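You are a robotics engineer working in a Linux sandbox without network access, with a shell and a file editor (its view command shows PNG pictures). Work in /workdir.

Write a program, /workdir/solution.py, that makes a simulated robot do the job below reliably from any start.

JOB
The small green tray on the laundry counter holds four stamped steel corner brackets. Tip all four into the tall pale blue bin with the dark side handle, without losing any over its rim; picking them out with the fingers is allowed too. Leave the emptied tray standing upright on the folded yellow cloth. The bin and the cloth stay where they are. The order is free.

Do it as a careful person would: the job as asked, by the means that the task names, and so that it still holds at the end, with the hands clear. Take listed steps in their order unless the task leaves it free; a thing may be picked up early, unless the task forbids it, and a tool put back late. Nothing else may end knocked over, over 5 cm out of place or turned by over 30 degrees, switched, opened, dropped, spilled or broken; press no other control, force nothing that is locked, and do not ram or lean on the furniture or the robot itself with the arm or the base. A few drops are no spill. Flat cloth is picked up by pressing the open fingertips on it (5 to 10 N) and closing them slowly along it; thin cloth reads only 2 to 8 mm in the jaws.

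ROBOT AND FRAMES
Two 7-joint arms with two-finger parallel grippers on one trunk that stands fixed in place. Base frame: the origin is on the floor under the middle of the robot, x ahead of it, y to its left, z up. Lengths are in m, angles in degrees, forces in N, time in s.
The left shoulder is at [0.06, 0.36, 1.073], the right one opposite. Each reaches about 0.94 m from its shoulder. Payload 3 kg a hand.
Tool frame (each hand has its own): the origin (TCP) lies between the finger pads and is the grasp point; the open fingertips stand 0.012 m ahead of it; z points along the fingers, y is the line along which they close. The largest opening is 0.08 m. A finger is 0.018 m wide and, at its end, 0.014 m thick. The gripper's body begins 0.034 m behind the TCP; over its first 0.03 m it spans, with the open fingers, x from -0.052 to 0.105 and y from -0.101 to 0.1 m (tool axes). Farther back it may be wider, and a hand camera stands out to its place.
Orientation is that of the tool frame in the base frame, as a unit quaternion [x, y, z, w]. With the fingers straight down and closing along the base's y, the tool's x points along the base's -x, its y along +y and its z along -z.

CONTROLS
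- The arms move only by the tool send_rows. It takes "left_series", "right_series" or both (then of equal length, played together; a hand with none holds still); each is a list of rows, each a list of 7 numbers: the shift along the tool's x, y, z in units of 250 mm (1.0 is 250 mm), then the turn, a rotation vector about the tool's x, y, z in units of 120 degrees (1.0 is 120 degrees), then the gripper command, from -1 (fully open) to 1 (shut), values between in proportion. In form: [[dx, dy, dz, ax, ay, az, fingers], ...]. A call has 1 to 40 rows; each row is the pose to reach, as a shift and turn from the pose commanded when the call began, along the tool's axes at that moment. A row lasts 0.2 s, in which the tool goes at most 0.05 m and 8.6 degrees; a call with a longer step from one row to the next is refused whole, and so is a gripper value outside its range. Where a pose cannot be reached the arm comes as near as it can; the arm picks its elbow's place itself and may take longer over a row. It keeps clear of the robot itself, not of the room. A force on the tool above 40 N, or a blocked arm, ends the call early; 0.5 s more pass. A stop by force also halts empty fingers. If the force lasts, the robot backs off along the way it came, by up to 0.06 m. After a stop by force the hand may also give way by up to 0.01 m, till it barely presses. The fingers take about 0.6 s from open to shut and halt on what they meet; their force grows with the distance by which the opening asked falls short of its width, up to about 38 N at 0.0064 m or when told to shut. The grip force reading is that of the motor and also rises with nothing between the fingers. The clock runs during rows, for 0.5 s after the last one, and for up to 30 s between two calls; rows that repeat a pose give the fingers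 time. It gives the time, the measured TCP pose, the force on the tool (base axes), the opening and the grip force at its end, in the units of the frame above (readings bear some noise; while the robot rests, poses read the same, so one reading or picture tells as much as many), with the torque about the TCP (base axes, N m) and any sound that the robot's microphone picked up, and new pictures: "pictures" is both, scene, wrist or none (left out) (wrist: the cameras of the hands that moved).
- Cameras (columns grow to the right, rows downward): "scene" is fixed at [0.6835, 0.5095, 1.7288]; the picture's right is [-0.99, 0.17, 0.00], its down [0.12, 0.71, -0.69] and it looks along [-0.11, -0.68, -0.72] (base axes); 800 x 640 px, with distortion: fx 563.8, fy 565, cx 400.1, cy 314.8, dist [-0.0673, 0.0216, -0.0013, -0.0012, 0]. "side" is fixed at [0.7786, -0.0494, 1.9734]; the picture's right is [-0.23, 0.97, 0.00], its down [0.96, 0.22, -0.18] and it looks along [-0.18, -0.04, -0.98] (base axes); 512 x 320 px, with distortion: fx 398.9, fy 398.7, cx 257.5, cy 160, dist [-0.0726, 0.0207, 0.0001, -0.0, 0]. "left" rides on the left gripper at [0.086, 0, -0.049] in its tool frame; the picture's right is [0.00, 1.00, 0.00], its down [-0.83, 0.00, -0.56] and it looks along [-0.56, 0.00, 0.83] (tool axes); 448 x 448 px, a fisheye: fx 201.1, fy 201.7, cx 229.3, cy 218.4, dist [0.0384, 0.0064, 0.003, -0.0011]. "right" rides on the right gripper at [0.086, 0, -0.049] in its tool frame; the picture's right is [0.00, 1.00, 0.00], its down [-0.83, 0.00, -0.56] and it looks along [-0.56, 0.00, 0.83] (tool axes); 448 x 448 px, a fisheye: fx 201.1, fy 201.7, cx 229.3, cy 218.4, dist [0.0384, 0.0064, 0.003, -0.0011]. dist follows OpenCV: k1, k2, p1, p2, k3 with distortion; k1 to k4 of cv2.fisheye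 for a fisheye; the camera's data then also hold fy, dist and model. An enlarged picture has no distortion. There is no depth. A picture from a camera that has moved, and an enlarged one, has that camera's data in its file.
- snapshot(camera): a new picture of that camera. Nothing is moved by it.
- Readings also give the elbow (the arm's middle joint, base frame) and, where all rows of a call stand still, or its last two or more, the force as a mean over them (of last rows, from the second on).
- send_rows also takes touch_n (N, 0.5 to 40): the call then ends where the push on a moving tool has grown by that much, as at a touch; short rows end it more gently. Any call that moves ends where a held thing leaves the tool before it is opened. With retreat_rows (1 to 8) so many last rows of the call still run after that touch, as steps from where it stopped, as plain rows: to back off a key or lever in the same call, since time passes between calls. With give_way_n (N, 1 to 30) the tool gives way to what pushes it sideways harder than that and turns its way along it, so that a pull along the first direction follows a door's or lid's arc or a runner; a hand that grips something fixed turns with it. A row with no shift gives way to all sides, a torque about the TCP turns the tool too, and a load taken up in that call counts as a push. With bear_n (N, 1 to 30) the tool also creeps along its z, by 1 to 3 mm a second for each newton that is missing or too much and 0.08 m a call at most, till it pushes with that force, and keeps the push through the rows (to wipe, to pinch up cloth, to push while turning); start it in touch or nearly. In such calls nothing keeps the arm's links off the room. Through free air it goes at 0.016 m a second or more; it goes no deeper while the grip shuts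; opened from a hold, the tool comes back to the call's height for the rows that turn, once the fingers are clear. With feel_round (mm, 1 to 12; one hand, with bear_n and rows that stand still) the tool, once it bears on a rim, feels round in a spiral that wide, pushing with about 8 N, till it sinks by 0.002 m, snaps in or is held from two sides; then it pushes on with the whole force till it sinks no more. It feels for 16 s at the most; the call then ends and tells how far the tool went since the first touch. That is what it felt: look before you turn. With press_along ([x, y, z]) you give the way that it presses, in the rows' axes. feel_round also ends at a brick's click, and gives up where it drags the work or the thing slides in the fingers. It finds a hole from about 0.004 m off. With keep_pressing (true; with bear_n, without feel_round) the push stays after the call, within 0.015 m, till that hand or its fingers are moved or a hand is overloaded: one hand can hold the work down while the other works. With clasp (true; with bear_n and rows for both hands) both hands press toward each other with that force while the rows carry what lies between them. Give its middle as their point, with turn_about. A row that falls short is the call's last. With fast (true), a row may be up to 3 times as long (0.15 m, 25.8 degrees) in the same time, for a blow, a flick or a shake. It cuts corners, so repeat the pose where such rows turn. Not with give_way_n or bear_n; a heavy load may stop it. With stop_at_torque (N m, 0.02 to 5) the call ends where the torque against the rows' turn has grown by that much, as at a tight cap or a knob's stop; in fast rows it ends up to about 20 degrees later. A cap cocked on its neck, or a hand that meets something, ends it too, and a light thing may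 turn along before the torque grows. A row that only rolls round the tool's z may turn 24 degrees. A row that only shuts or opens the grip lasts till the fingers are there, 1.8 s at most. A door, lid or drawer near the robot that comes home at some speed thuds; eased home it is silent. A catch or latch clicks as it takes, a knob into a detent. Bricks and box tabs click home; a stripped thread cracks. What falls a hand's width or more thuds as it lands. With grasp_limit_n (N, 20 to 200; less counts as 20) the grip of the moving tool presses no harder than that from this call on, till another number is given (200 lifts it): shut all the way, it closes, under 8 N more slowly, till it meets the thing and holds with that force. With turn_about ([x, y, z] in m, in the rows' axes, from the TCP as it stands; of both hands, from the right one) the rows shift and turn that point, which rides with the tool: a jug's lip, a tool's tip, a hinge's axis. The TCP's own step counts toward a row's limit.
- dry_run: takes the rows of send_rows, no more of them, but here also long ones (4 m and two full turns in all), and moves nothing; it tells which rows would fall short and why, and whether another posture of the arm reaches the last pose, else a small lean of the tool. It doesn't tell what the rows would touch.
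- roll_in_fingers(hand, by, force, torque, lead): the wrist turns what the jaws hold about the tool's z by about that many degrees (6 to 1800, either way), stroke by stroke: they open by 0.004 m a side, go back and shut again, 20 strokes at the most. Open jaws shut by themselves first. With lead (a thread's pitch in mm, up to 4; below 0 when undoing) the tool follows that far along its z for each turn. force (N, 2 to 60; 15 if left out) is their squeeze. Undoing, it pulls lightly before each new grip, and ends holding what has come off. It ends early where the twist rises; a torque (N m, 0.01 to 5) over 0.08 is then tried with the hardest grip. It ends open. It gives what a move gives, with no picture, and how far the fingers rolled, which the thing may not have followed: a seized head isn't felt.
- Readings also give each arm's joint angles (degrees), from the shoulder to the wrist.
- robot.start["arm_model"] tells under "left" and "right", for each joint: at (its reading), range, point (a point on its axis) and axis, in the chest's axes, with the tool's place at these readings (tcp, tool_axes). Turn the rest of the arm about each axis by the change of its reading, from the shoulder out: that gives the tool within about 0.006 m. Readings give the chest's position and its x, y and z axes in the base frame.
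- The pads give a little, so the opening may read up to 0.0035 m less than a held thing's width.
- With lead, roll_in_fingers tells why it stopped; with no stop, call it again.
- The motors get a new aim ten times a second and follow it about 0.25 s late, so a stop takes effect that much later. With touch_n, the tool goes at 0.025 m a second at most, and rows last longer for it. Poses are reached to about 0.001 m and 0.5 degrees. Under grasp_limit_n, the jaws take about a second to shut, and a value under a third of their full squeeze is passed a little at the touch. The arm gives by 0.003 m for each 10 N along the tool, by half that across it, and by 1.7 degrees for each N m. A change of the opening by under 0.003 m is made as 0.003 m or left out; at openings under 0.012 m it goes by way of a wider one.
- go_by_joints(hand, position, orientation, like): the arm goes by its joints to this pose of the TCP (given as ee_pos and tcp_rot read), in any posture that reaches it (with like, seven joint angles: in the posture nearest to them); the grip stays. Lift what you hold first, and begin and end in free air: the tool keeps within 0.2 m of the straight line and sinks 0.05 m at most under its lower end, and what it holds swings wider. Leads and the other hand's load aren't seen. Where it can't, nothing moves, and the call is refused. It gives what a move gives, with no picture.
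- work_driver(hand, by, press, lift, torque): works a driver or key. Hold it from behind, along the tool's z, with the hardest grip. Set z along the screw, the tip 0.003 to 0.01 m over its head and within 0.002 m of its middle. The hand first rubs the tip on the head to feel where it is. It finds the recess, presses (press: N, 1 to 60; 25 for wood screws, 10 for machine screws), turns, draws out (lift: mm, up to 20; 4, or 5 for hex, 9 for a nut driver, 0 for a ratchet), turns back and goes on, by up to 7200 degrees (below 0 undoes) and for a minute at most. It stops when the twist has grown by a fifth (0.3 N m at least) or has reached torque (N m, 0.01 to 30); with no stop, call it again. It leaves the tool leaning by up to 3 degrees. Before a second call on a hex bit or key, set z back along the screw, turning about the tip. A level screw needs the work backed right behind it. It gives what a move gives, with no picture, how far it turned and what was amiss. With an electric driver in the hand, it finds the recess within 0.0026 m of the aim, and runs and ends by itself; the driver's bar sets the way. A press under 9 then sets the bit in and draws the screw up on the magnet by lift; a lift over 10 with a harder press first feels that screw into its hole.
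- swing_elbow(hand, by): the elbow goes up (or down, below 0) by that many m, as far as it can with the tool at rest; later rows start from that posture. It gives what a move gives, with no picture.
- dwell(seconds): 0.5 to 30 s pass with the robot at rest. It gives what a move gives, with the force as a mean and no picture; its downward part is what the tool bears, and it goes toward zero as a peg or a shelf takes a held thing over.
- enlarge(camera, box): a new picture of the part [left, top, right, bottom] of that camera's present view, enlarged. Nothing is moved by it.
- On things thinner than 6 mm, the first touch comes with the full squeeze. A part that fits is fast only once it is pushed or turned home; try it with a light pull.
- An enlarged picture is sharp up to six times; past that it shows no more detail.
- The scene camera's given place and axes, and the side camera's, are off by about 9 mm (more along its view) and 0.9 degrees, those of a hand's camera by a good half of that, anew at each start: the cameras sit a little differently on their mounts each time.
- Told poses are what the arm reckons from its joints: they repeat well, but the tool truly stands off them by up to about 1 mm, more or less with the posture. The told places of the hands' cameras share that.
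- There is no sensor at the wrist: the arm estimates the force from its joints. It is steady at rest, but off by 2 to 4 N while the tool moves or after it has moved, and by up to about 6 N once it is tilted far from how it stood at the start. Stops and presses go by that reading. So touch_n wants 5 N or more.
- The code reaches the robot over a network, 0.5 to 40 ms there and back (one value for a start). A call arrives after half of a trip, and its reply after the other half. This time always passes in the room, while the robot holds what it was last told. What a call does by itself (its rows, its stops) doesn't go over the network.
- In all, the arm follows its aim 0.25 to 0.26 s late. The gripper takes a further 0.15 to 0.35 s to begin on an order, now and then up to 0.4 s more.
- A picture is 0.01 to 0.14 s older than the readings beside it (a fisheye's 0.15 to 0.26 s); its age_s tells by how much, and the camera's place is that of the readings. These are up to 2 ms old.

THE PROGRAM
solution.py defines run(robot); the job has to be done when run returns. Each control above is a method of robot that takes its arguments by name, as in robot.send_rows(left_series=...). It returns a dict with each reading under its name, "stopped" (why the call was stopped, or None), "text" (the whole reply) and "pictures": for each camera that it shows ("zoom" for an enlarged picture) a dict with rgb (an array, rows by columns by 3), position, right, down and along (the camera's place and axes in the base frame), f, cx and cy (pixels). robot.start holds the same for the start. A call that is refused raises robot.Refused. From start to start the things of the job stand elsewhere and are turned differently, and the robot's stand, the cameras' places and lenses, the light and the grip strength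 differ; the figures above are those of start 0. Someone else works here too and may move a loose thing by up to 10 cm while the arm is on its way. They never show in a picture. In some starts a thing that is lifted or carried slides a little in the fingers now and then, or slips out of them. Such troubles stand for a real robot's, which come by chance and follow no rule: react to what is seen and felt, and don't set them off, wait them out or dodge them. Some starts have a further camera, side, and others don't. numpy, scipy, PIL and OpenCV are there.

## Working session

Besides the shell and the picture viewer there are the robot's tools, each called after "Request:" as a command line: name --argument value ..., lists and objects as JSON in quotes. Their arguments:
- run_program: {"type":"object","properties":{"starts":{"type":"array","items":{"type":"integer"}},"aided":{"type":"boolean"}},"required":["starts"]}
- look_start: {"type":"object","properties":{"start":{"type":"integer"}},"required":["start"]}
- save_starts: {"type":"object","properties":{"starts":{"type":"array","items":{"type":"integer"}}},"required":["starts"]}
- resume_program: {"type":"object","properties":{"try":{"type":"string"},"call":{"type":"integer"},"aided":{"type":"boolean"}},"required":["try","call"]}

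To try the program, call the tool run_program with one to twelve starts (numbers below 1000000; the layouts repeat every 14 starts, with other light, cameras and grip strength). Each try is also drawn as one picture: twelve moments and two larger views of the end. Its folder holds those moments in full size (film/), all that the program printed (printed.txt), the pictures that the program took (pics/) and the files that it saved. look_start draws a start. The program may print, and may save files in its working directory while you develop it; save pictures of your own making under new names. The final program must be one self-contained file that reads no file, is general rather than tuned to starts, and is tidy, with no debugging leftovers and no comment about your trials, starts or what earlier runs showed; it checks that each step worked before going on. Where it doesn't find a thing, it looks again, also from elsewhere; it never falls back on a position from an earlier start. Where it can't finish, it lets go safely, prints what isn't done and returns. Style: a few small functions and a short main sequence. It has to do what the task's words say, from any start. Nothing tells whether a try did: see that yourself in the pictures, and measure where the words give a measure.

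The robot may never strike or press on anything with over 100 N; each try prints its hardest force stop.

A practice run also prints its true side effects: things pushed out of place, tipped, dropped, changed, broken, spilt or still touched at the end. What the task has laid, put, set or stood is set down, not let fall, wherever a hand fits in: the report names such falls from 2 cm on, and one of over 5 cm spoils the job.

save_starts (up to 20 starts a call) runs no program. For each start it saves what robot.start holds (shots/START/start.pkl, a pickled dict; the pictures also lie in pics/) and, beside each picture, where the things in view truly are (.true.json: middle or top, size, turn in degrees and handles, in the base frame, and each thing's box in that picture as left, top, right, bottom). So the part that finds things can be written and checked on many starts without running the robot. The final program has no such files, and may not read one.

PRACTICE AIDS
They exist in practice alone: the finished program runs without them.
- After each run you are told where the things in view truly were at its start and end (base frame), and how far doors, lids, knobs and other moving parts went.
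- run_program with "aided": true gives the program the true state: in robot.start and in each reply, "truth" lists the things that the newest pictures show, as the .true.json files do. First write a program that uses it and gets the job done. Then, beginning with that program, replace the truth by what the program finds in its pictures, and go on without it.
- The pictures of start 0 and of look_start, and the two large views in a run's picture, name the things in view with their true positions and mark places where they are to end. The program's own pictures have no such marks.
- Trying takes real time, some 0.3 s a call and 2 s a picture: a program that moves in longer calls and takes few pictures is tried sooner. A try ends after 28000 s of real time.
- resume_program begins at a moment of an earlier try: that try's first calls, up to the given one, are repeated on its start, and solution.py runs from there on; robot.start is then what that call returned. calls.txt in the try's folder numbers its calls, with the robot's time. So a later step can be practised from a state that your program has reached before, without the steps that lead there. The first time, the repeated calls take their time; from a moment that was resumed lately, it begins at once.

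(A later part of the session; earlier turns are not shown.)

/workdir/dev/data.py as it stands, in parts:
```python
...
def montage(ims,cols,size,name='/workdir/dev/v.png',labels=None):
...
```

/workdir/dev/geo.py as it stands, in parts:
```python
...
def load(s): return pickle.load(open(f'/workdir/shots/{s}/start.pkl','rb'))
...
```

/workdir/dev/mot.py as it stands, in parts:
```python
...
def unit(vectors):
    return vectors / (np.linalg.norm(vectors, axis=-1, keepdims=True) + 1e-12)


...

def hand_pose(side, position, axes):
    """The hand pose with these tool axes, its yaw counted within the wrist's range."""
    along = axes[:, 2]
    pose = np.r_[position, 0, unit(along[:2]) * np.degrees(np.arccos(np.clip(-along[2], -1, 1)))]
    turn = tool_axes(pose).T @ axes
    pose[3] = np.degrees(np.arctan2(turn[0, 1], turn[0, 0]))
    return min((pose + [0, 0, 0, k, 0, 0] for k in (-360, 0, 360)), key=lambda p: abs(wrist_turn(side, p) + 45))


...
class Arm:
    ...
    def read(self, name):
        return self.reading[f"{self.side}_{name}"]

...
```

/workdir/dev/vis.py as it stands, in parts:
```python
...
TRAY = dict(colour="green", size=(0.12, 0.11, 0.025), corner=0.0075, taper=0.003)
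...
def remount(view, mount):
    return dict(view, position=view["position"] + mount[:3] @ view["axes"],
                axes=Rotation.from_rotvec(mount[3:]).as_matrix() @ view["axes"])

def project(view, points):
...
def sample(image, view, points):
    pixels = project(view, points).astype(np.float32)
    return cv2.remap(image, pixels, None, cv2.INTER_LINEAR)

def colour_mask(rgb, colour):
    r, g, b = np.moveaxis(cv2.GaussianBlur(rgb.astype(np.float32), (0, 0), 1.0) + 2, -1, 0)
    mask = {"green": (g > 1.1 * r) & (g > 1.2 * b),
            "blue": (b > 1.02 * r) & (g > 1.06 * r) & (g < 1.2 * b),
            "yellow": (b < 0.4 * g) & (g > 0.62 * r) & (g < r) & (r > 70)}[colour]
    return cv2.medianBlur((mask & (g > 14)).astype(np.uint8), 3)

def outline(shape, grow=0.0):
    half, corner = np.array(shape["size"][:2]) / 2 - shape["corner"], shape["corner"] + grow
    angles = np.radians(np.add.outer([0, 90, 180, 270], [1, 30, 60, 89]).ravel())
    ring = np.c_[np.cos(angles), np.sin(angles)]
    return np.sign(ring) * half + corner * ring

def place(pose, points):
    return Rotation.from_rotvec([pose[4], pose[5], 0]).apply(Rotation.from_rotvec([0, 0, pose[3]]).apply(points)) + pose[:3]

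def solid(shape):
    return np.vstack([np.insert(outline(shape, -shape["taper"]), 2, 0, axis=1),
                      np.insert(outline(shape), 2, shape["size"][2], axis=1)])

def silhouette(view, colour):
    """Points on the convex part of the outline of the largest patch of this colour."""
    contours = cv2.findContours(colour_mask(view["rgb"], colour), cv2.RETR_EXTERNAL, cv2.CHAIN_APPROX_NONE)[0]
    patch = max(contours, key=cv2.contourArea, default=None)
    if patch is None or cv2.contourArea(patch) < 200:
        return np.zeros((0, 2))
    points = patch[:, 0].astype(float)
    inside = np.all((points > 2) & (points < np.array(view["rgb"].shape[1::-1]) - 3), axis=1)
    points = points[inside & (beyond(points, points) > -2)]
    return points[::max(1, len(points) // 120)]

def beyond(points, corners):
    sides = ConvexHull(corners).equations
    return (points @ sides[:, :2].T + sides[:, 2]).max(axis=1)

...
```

View /workdir/dev/v.png

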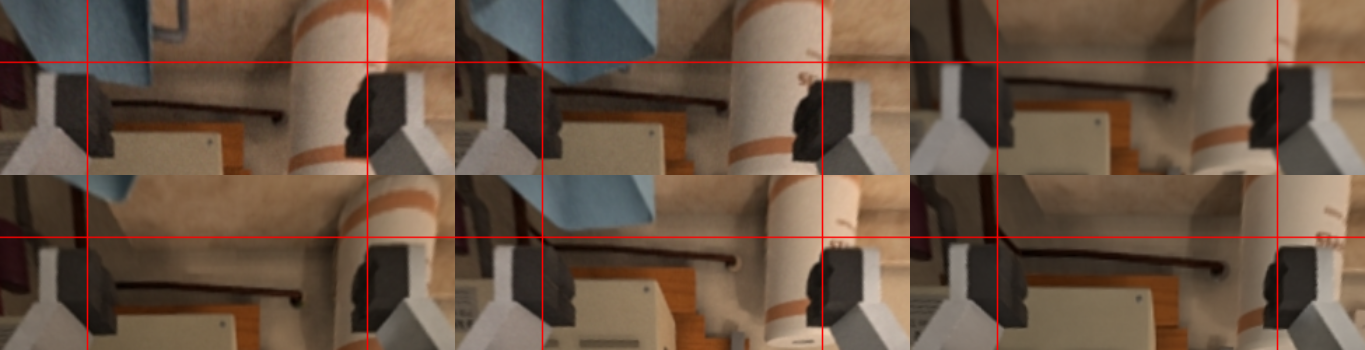

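```bash
cd /workdir/dev; cat > brk.py <<'E'
from mot import *

LEG, WIDTH, SHEET = 0.039, 0.016, 0.002
SECTORS = 12


def bracket_wire():
    """Points along a bracket's edges and the axis that each runs along; legs along x and y, width along z."""
    rows = []
    for leg in (0, 1):
        for at, z in itertools.product(np.linspace(0.1, 0.9, 5) * LEG, (-WIDTH / 2, WIDTH / 2)):
            rows.append([at * (leg == 0), at * (leg == 1), z, leg])
    for (x, y), z in itertools.product(((0, 0), (LEG, 0), (0, LEG)), (-0.005, 0, 0.005)):
        rows.append([x, y, z, 2])
    rows = np.array(rows)
    return rows[:, :3], rows[:, 3].astype(int)


WIRE, WIRE_AXIS = bracket_wire()
TIPS = np.array([(x, y, z) for x, y in ((0, 0), (LEG, 0), (0, LEG)) for z in (-WIDTH / 2, WIDTH / 2)])


def bracket_attitudes():
    """Turns of a bracket to try, and for each whether it can rest that way on a flat top."""
    resting = [(0, 1, 0), (0, 0, 1), (0, 0, -1), (-1, -1, 0)]
    count = np.arange(160) + 0.5
    spiral = np.c_[np.sqrt(1 - (1 - count / 80) ** 2)[:, None] * heading2(137.5 * count), 1 - count / 80]
    ups = unit(np.array(resting[:2] + resting[3:] + [u for u in spiral if u[1] >= u[0]], float))
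    yaws = Rotation.from_euler("z", np.arange(0, 360, 9)[:, None], degrees=True)
    turns = np.vstack([(yaws * Rotation.align_vectors([0, 0, 1], up)[0]).as_matrix() for up in ups])
    return turns, np.arange(len(turns)) < 3 * len(yaws)


def heading2(degrees):
    return np.c_[np.cos(np.radians(degrees)), np.sin(np.radians(degrees))]


ATTITUDES, RESTING = bracket_attitudes()


def edge_pixels(view):
    """Strength, 0 to 1, and direction of the thinned edges of a picture."""
    tone = cv2.GaussianBlur(np.log(view["rgb"].astype(np.float32) + 20), (0, 0), 1.3)
    gx, gy = (cv2.Sobel(tone, -1, *order, scale=1 / 8) for order in ((1, 0), (0, 1)))
    double = ((gx + 1j * gy) ** 2).sum(-1)
    strength, across = np.sqrt(np.abs(double)), np.angle(double) / 2
    rows, columns = np.indices(strength.shape)
    for sign in (1, -1):
        beside = (np.float32(columns + sign * np.cos(across)), np.float32(rows + sign * np.sin(across)))
        peak = strength >= cv2.remap(strength, *beside, cv2.INTER_LINEAR) if sign > 0 else \
            peak & (strength >= cv2.remap(strength, *beside, cv2.INTER_LINEAR))
    grain = np.median(strength)
    return peak * np.tanh(np.maximum(strength - 2 * grain, 0) / 0.025), across + np.pi / 2


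def edge_maps(edges, blur):
    """For each sector of directions, how near to an edge in that direction each pixel lies."""
    strength, direction = edges
    maps = [cv2.GaussianBlur(np.float32(strength * np.cos(direction - k * np.pi / SECTORS) ** 24), (0, 0), blur)
            for k in range(SECTORS)]
    return np.minimum(np.array(maps) * blur * 2.5, 1)


def sector(view, points, directions):
    step = project(view, points + 0.001 * directions) - project(view, points)
    return np.round(np.arctan2(step[..., 1], step[..., 0]) * SECTORS / np.pi).astype(int) % SECTORS


def agreement(evidence):
    return np.mean(np.sqrt(evidence + 0.01), axis=0) ** 2


def wire_score(views, maps, corners, turns):
    """How well brackets at these poses lie on the pictures' edges, 0 to 1."""
    points = corners[:, None] + WIRE @ turns.transpose(0, 2, 1)
    evidence = []
    for view, stack in zip(views, maps):
        u, v = np.moveaxis(np.clip(np.round(project(view, points)).astype(int), 0, np.array(stack.shape[:0:-1]) - 1), -1, 0)
        sectors = sector(view, corners[:, None], turns.transpose(0, 2, 1))
        evidence.append(stack[sectors[:, WIRE_AXIS], v, u])
    return agreement(np.array(evidence)).mean(-1)


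def bracket_guesses(views, maps, centre, reach, floors, cell=0.002):
    """Try every attitude at every place round the centre, with the lowest point on one of the floors."""
    pad, span = int(0.042 / cell), int(reach / cell)
    axis = np.arange(-span - pad, span + pad + 1) * cell
    heights = np.arange(min(floors), max(floors) + 0.06, cell)
    z, y, x = np.meshgrid(heights, centre[1] + axis, centre[0] + axis, indexing="ij")
    voxels = np.stack([x, y, z], -1).reshape(-1, len(axis), 3)
    volumes = [np.array([sample(m, view, voxels).reshape(x.shape) for m in stack]) for view, stack in zip(views, maps)]
    sectors = np.stack([sector(view, centre, ATTITUDES.transpose(0, 2, 1)) for view in views], -1)
    merged = {key: agreement(np.array([volume[k] for volume, k in zip(volumes, key)]))
              for key in set(map(tuple, sectors.reshape(-1, len(views))))}
    size, found = 2 * span + 1, []
    for floor, (turn, keys, resting) in itertools.product(floors, zip(ATTITUDES, sectors, RESTING)):
        lift = floor + 0.001 - (TIPS @ turn[2]).min()
        cells = np.round((WIRE @ turn.T + [0, 0, lift - heights[0]]) / cell).astype(int) + [pad, pad, 0]
        layers = [merged[tuple(key)] for key in keys]
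        total = sum(layers[a][k, j:j + size, i:i + size] for (i, j, k), a in zip(cells.tolist(), WIRE_AXIS)) / len(WIRE)
        for _ in range(4 if resting else 1):
            j, i = np.unravel_index(total.argmax(), total.shape)
            found.append((total[j, i] + 0.05 * resting, np.r_[centre[:2] + axis[[i + pad, j + pad]], lift], turn))
            total[max(j - 5, 0):j + 6, max(i - 5, 0):i + 6] = 0
    return sorted(found, key=lambda f: -f[0])


def settle(views, maps, corner, turn, scatter=1.0):
    """Nudge a bracket's pose until it lies best on the edges."""
    steps = np.random.default_rng(0).normal(size=(12, 100, 6)) * scatter * np.repeat([0.001, 0.05], 3)
    steps[:, 0] = 0
    for k, step in enumerate(steps):
        turns = Rotation.from_rotvec(step[:, 3:] * 0.85 ** k).as_matrix() @ turn
        corners = corner + step[:, :3] * 0.85 ** k + (turn - turns) @ WIRE.mean(0)
        scores = wire_score(views, maps, corners, turns)
        corner, turn = corners[scores.argmax()], turns[scores.argmax()]
    return scores.max(), corner, turn


def find_brackets(views, centre, reach, floors, most, least=0.0):
    edges = [edge_pixels(view) for view in views]
    per_mm = [view["f"] / 1000 / np.linalg.norm(view["position"] - centre) for view in views]
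    found = []
    guesses = bracket_guesses(views, [edge_maps(e, 1.2 * s) for e, s in zip(edges, per_mm)], centre, reach, floors)[:1500]
    corners, turns = (np.array([g[k] for g in guesses]) for k in (1, 2))
    resting = np.array([np.abs(t[2] @ np.array([[0,1,0],[0,0,1],[-.7071,-.7071,0]]).T).max() > 0.9999 for t in turns])
    while len(found) < most:
        coarse, fine = ([edge_maps(e, blur * s) for e, s in zip(edges, per_mm)] for blur in (1.2, 0.8))
        order = np.argsort(-wire_score(views, coarse, corners, turns) - 0.05 * resting)[:40]
        score, corner, turn = max((settle(views, fine, corners[k], turns[k]) for k in order), key=lambda f: f[0])
        if score < least:
            break
        found.append((score, corner, turn))
        for view, (strength, _), scale in zip(views, edges, per_mm):
            pixels = np.round(project(view, corner + TIPS @ turn.T)).astype(np.int32)
            for plate in ([0, 1, 3, 2], [0, 1, 5, 4]):
                cv2.polylines(strength, [pixels[plate]], True, 0, int(3.5 * scale))
    return found
E
cat > t3.py <<'E'
from brk import *; from data import *; import time,sys
np.set_printoptions(precision=1,suppress=True,linewidth=160)
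MOUNT=pickle.load(open('mount.pkl','rb'))
ims=[];lab=[]
def draw(v,found):
    im=v['rgb'].copy()
    for (s,c,t),col in zip(found,((255,0,0),(255,255,0),(0,255,255),(255,0,255),(255,255,255))):
        px=np.round(project(v,c+TIPS@t.T)).astype(np.int32)
        for pl in ([0,1,3,2],[0,1,5,4]): cv2.polylines(im,[px[pl]],True,col,1,cv2.LINE_AA)
    return im
for r in MOUNT:
  for e in log(r):
    if e['tag'] in('tray','mess0','mess1','mess2','cloth'):
        V=[remount(v,MOUNT[r]) for v in e['views']]; t0=time.time()
        F=find_brackets(V,e['target'],0.08,[0.923],5)
        T=np.array([t['centre'] for t in e['truth'] if t['name']=='corner bracket']).reshape(-1,3)
        n=(np.abs(T-e['target'])[:,:2].max(1)<0.08).sum()
        print(r[9:],e['tag'],len(V),'n',n,' '.join('%.2f/%.0f'%(s,1000*np.linalg.norm(T-(c+t@[.019,.019,0]),axis=1).min(initial=1)) for s,c,t in F),'%.1fs'%(time.time()-t0),flush=True)
        if e['tag'] in('mess2','mess1','mess0'): ims.append(draw(V[1],F[:n])[40:-40,40:-40]); lab.append(r[9:]+e['tag'])
montage(ims[:12],4,350,labels=lab)
E
python3 t3.py
```

```text
14 tray 3 n 4 0.61/3 0.57/2 0.56/2 0.54/16 0.53/1 8.6s
14 mess0 3 n 4 0.66/2 0.58/2 0.56/1 0.55/2 0.54/16 8.0s
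14 mess2 3 n 4 0.61/2 0.54/3 0.53/48 0.53/1 0.47/3 8.3s
14 cloth 3 n 0 0.54/50 0.36/45 0.34/33 0.32/118 0.33/100 8.2s
17 tray 3 n 4 0.57/2 0.55/1 0.54/3 0.53/2 0.49/18 8.1s
17 mess0 3 n 4 0.53/3 0.49/2 0.49/4 0.48/60 0.44/18 8.1s
17 mess1 3 n 3 0.53/1 0.46/19 0.44/7 0.40/43 0.37/2 7.9s
17 cloth 3 n 0 0.35/152 0.33/211 0.32/85 0.27/258 0.26/116 8.0s
19 tray 3 n 4 0.70/2 0.66/1 0.65/2 0.64/1 0.50/19 8.1s
19 mess1 3 n 2 0.60/1 0.50/1 0.47/15 0.45/6 0.45/59 7.9s
19 cloth 3 n 0 0.38/206 0.34/227 0.30/228 0.24/207 0.21/242 7.7s
20 tray 3 n 4 0.60/17 0.56/11 0.56/3 0.50/15 0.47/17 7.7s
20 cloth 3 n 1 0.51/15 0.36/2 0.34/157 0.34/94 0.33/69 7.7s
21 tray 3 n 4 0.62/3 0.61/2 0.60/2 0.58/2 0.45/19 8.1s
21 mess0 3 n 4 0.62/1 0.59/2 0.56/2 0.50/2 0.49/56 7.8s
21 mess2 3 n 4 0.64/2 0.62/2 0.55/2 0.52/1 0.50/58 7.8s
21 cloth 3 n 0 0.33/301 0.30/296 0.30/220 0.29/399 0.27/250 7.7s
22 tray 3 n 4 0.63/1 0.61/2 0.52/2 0.51/1 0.51/17 8.1s
22 mess0 3 n 4 0.66/1 0.59/1 0.59/2 0.51/1 0.49/16 8.0s
22 mess1 3 n 2 0.65/1 0.64/2 0.49/76 0.49/16 0.43/3 8.0s
22 mess2 3 n 3 0.57/1 0.53/2 0.52/1 0.51/60 0.46/39 8.1s
22 cloth 3 n 2 0.52/1 0.46/17 0.40/3 0.36/6 0.34/18 7.6s
```

View /workdir/dev/v.png

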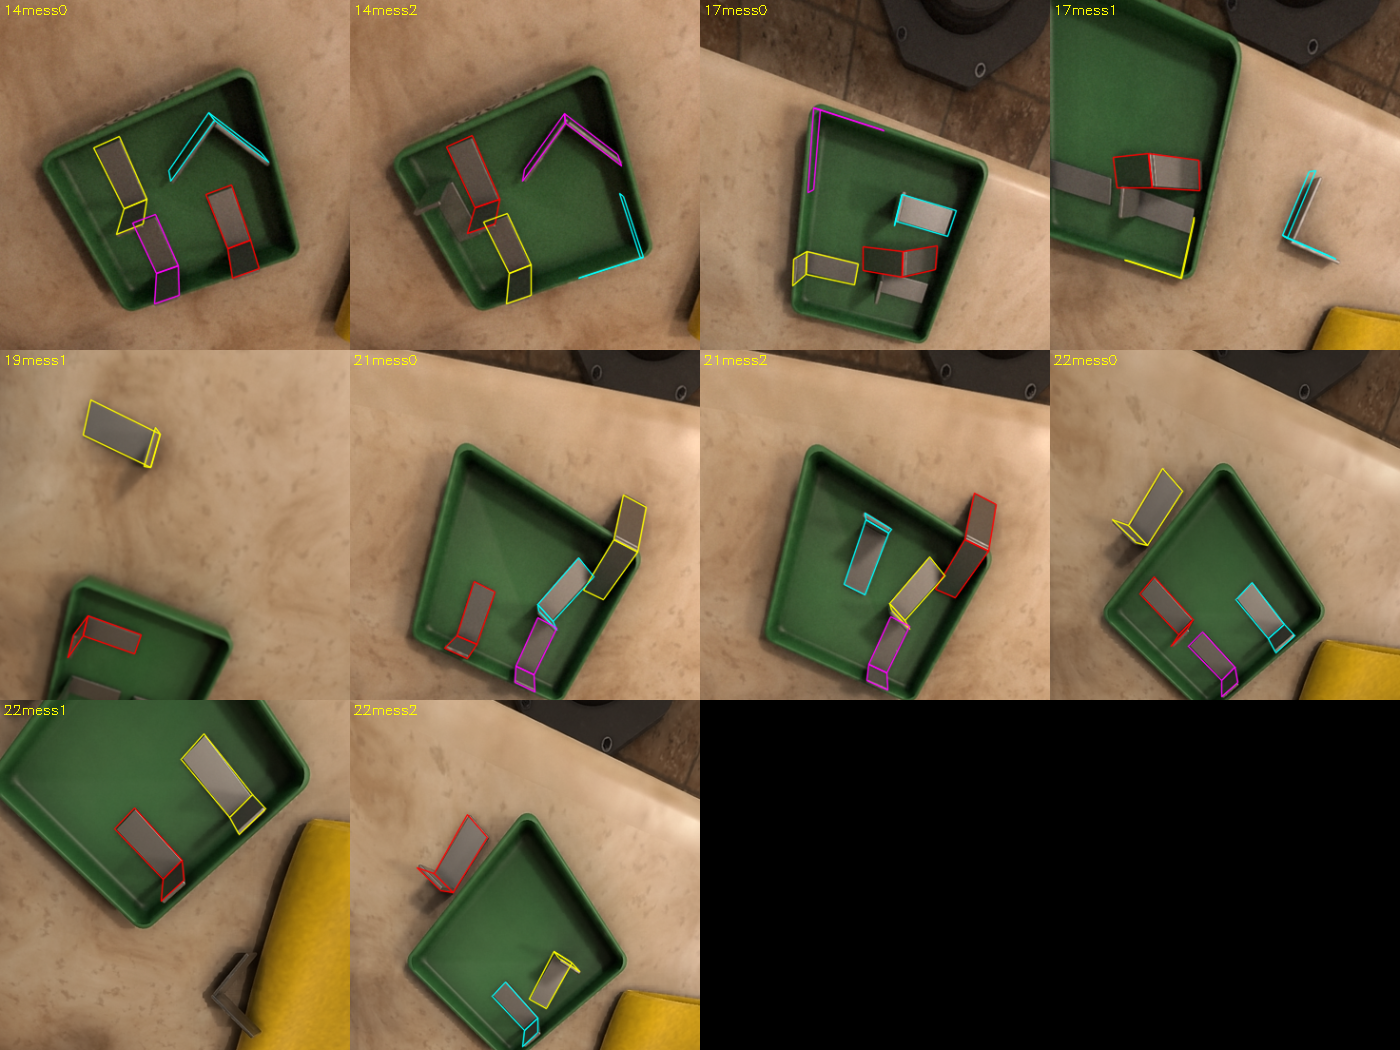

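```bash
cd /workdir/dev; cat > t4.py <<'E'
from brk import *; from data import *
ims=[]
for r,tag,k in (('006_start20','tray',1),('006_start14','mess2',0),('006_start17','mess1',2)):
    v=[e for e in log(r) if e['tag']==tag][0]['views'][k]
    rgb=v['rgb']; t=np.log(cv2.GaussianBlur(rgb.astype(np.float32),(0,0),1.2)+4)
    u=t[...,0]-t[...,1]; w=t[...,2]-t[...,1]
    c=lambda a:np.clip(a*255,0,255).astype(np.uint8)[50:-50,50:-50]
    ims+=[rgb[50:-50,50:-50],c(edge_pixels(v)[0]),c((u+0.9)/1.3),c((w+1.0)/1.0)]
montage(ims,4,348)
E
python3 t4.py
```

```text
(no output)
```

View /workdir/dev/v.png

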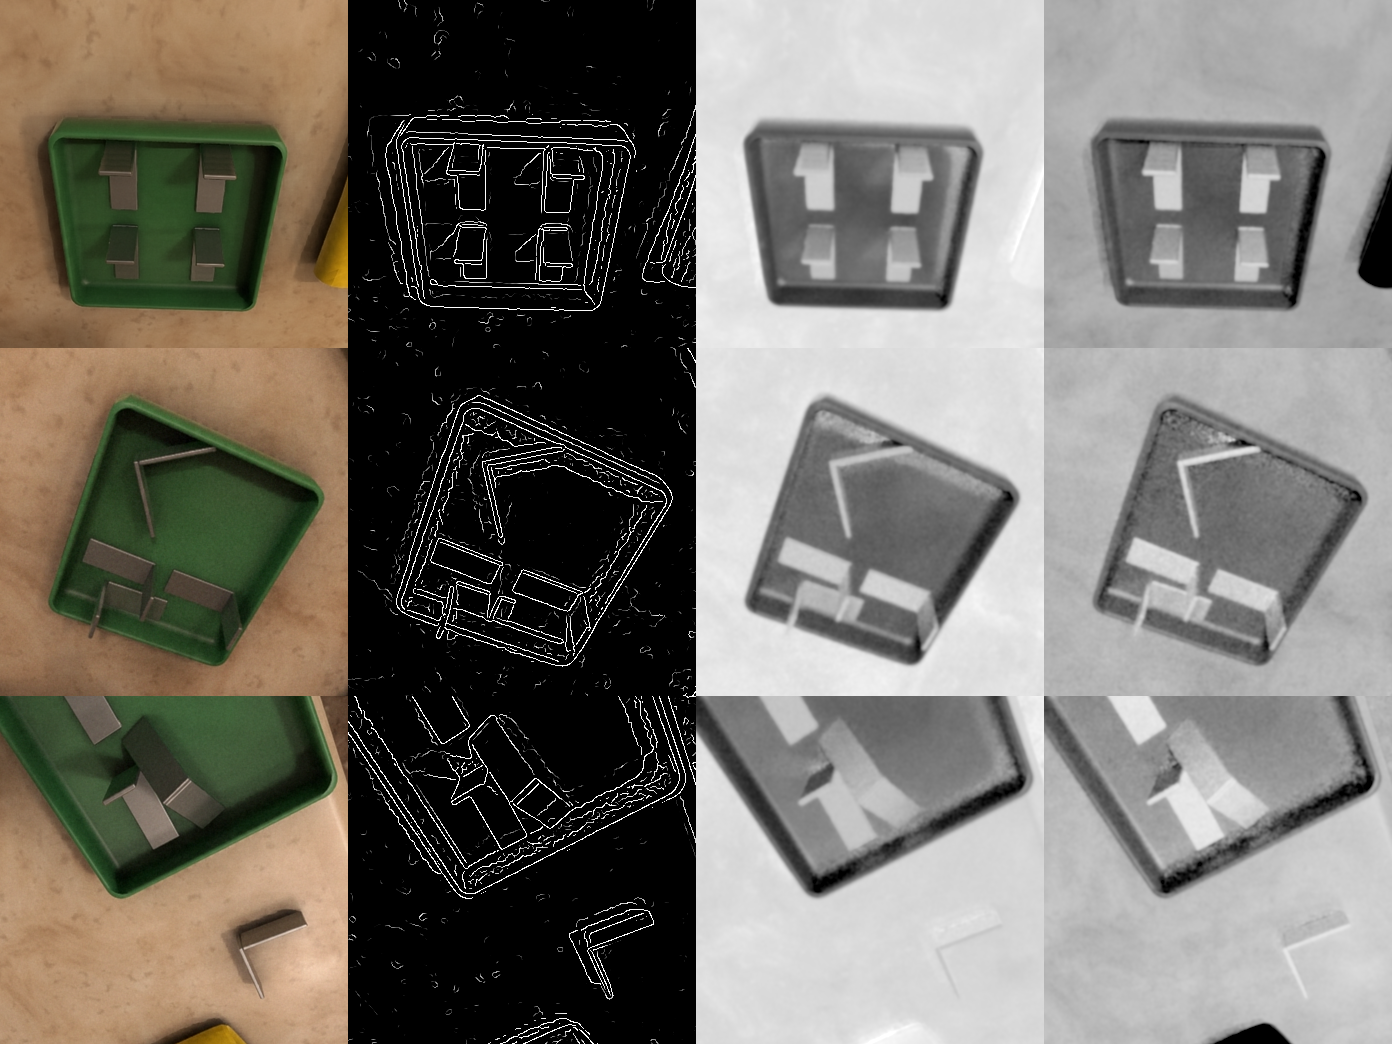

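```bash
cd /workdir/dev; python3 - <<'E'
s=open('brk.py').read()
a=s.index('def edge_pixels'); b=s.index('def edge_maps')
s=s[:a]+'''def gradient(channels):
    """The colour gradient as a complex number whose angle is twice its direction."""
    gx, gy = (cv2.Sobel(channels, -1, *order, scale=1 / 8) for order in ((1, 0), (0, 1)))
    return ((gx + 1j * gy) ** 2).sum(-1)


def edge_pixels(view, tray, per_mm):
    """Strength, 0 to 1, and direction of a picture's edges; those of the tray, the cloth and the bin count little."""
    tone = cv2.GaussianBlur(np.log(view["rgb"].astype(np.float32) + 16), (0, 0), 1.3)
    double = gradient(tone)
    strength, across = np.sqrt(np.abs(double)), np.angle(double) / 2
    rows, columns = np.indices(strength.shape)
    beside = [cv2.remap(strength, np.float32(columns + s * np.cos(across)), np.float32(rows + s * np.sin(across)),
                        cv2.INTER_LINEAR) for s in (1, -1)]
    strength = (strength >= np.maximum(*beside)) * np.tanh(np.maximum(strength - 2 * np.median(strength), 0) / 0.025)
    hue_change = np.sqrt(np.abs(gradient(tone - tone.mean(-1, keepdims=True))))
    weight = np.ones_like(strength)
    for colour in ("green", "yellow", "blue"):
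        inner = cv2.erode(colour_mask(view["rgb"], colour), np.ones((3, 3))) > 0
        weight[inner] = np.clip(hue_change[inner] / HUE - 0.3, LOW, 1)
        border = patch_of(view, colour)
        if len(border) and colour != "green":
            cv2.polylines(weight, [cv2.convexHull(border)], True, LOW, int(4 * per_mm))
    outer, inner = (cv2.convexHull(np.int32(project(view, place(tray, points)))) for points in
                    (solid(TRAY, 0.002), solid(TRAY, -0.004)[16:]))
    walls = cv2.fillPoly(np.zeros(weight.shape, np.uint8), [outer, inner], 1) > 0
    weight[walls] = np.minimum(weight[walls], WALL)
    return strength * weight, across + np.pi / 2

HUE,LOW,WALL,FINE=0.02,0.25,0.15,0.55

'''+s[b:]
a=s.index('def wire_score'); b=s.index('def bracket_guesses')
s=s[:a]+'''def wire_score(views, maps, corners, turns):
    """How well brackets at these poses lie on the pictures' edges, 0 to 1; either face of the sheet may show."""
    axes = turns.transpose(0, 2, 1)
    points = corners[:, None] + np.array([WIRE + WIRE_FACE, WIRE - WIRE_FACE])[:, None] @ axes
    evidence = []
    for view, stack in zip(views, maps):
        u, v = np.moveaxis(np.clip(np.round(project(view, points)).astype(int), 0, np.array(stack.shape[:0:-1]) - 1), -1, 0)
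        faces = stack[sector(view, corners[:, None], axes)[:, WIRE_AXIS], v, u]
        evidence.append(0.75 * faces.max(0) + 0.25 * faces.min(0))
    return agreement(np.array(evidence)).mean(-1)


'''+s[b:]
s=s.replace("TIPS =","WIRE_FACE = np.c_[WIRE[:, :2] == 0, np.zeros(len(WIRE))] * SHEET / 2\nTIPS =")
s=s.replace("def find_brackets(views, centre","def find_brackets(views, tray, centre").replace("    edges = [edge_pixels(view) for view in views]\n","")
s=s.replace("    found = []\n    guesses","    edges = [edge_pixels(view, tray, s) for view, s in zip(views, per_mm)]\n    found = []\n    guesses")
s=s.replace("for blur in (1.2, 0.8)","for blur in (1.0, FINE)")
open('brk.py','w').write(s)
s=open('vis.py').read()
s=s.replace("def solid(shape):","def solid(shape, grow=0.0):").replace('outline(shape, -shape["taper"])','outline(shape, grow - shape["taper"])').replace("np.insert(outline(shape), 2","np.insert(outline(shape, grow), 2")
a=s.index('def silhouette'); b=s.index('def beyond')
s=s[:a]+'''def patch_of(view, colour):
    """The outline of the largest patch of this colour, in pixels."""
    contours = cv2.findContours(colour_mask(view["rgb"], colour), cv2.RETR_EXTERNAL, cv2.CHAIN_APPROX_NONE)[0]
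    patches = [c[:, 0] for c in contours if cv2.contourArea(c) > 200]
    return max(patches, key=cv2.contourArea, default=np.zeros((0, 2), np.int32))

def silhouette(view, colour):
    """Points on the convex part of that outline."""
    points = patch_of(view, colour).astype(float)
    if len(points):
        inside = np.all((points > 2) & (points < np.array(view["rgb"].shape[1::-1]) - 3), axis=1)
        points = points[inside & (beyond(points, points) > -2)]
    return points[::max(1, len(points) // 120)]

'''+s[b:]
open('vis.py','w').write(s)
s=open('t3.py').read()
s=s.replace("for r in MOUNT:\n","for r in MOUNT:\n  t=[t for t in log(r)[1]['truth'] if t['name']=='ready tray'][0]; tray=np.r_[t['centre'][:2],.92,np.radians(t['yaw']),0,0]\n").replace("find_brackets(V,","find_brackets(V,tray,")
open('t3.py','w').write(s)
E
python3 t3.py
```

```text
14 tray 3 n 4 0.54/3 0.51/2 0.45/3 0.44/2 0.21/47 9.0s
14 mess0 3 n 4 0.52/3 0.51/2 0.50/2 0.44/3 0.17/50 8.6s
14 mess2 3 n 4 0.51/2 0.47/4 0.44/3 0.37/3 0.25/58 8.7s
14 cloth 3 n 0 0.27/96 0.29/35 0.24/77 0.23/136 0.21/65 8.0s
17 tray 3 n 4 0.49/2 0.49/2 0.49/2 0.44/3 0.27/17 8.4s
17 mess0 3 n 4 0.47/3 0.45/3 0.35/2 0.33/3 0.27/44 8.2s
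17 mess1 3 n 3 0.44/2 0.44/3 0.36/2 0.24/13 0.21/16 8.5s
17 cloth 3 n 0 0.26/213 0.24/165 0.23/124 0.18/102 0.17/101 8.2s
19 tray 3 n 4 0.54/1 0.49/1 0.49/2 0.48/1 0.31/41 8.8s
19 mess1 3 n 2 0.54/1 0.44/1 0.34/6 0.32/8 0.22/20 8.8s
19 cloth 3 n 0 0.25/200 0.24/219 0.18/223 0.12/267 0.11/190 8.1s
20 tray 3 n 4 0.48/2 0.47/3 0.46/3 0.42/3 0.32/33 8.1s
20 cloth 3 n 1 0.41/4 0.25/54 0.25/154 0.23/81 0.20/8 8.2s
21 tray 3 n 4 0.60/3 0.55/2 0.49/2 0.47/2 0.32/57 8.6s
21 mess0 3 n 4 0.51/2 0.50/2 0.40/1 0.40/2 0.29/54 8.3s
21 mess2 3 n 4 0.54/1 0.51/2 0.43/1 0.42/1 0.31/55 8.3s
21 cloth 3 n 0 0.25/271 0.26/376 0.21/239 0.18/244 0.19/331 8.0s
22 tray 3 n 4 0.59/2 0.52/1 0.48/1 0.44/1 0.30/49 8.4s
22 mess0 3 n 4 0.55/0 0.53/1 0.50/1 0.46/1 0.25/48 8.2s
22 mess1 3 n 2 0.52/1 0.50/1 0.36/2 0.31/36 0.30/75 8.3s
22 mess2 3 n 3 0.45/2 0.45/1 0.42/2 0.25/75 0.30/63 8.2s
22 cloth 3 n 2 0.45/1 0.32/2 0.32/1 0.28/13 0.21/49 8.0s
```

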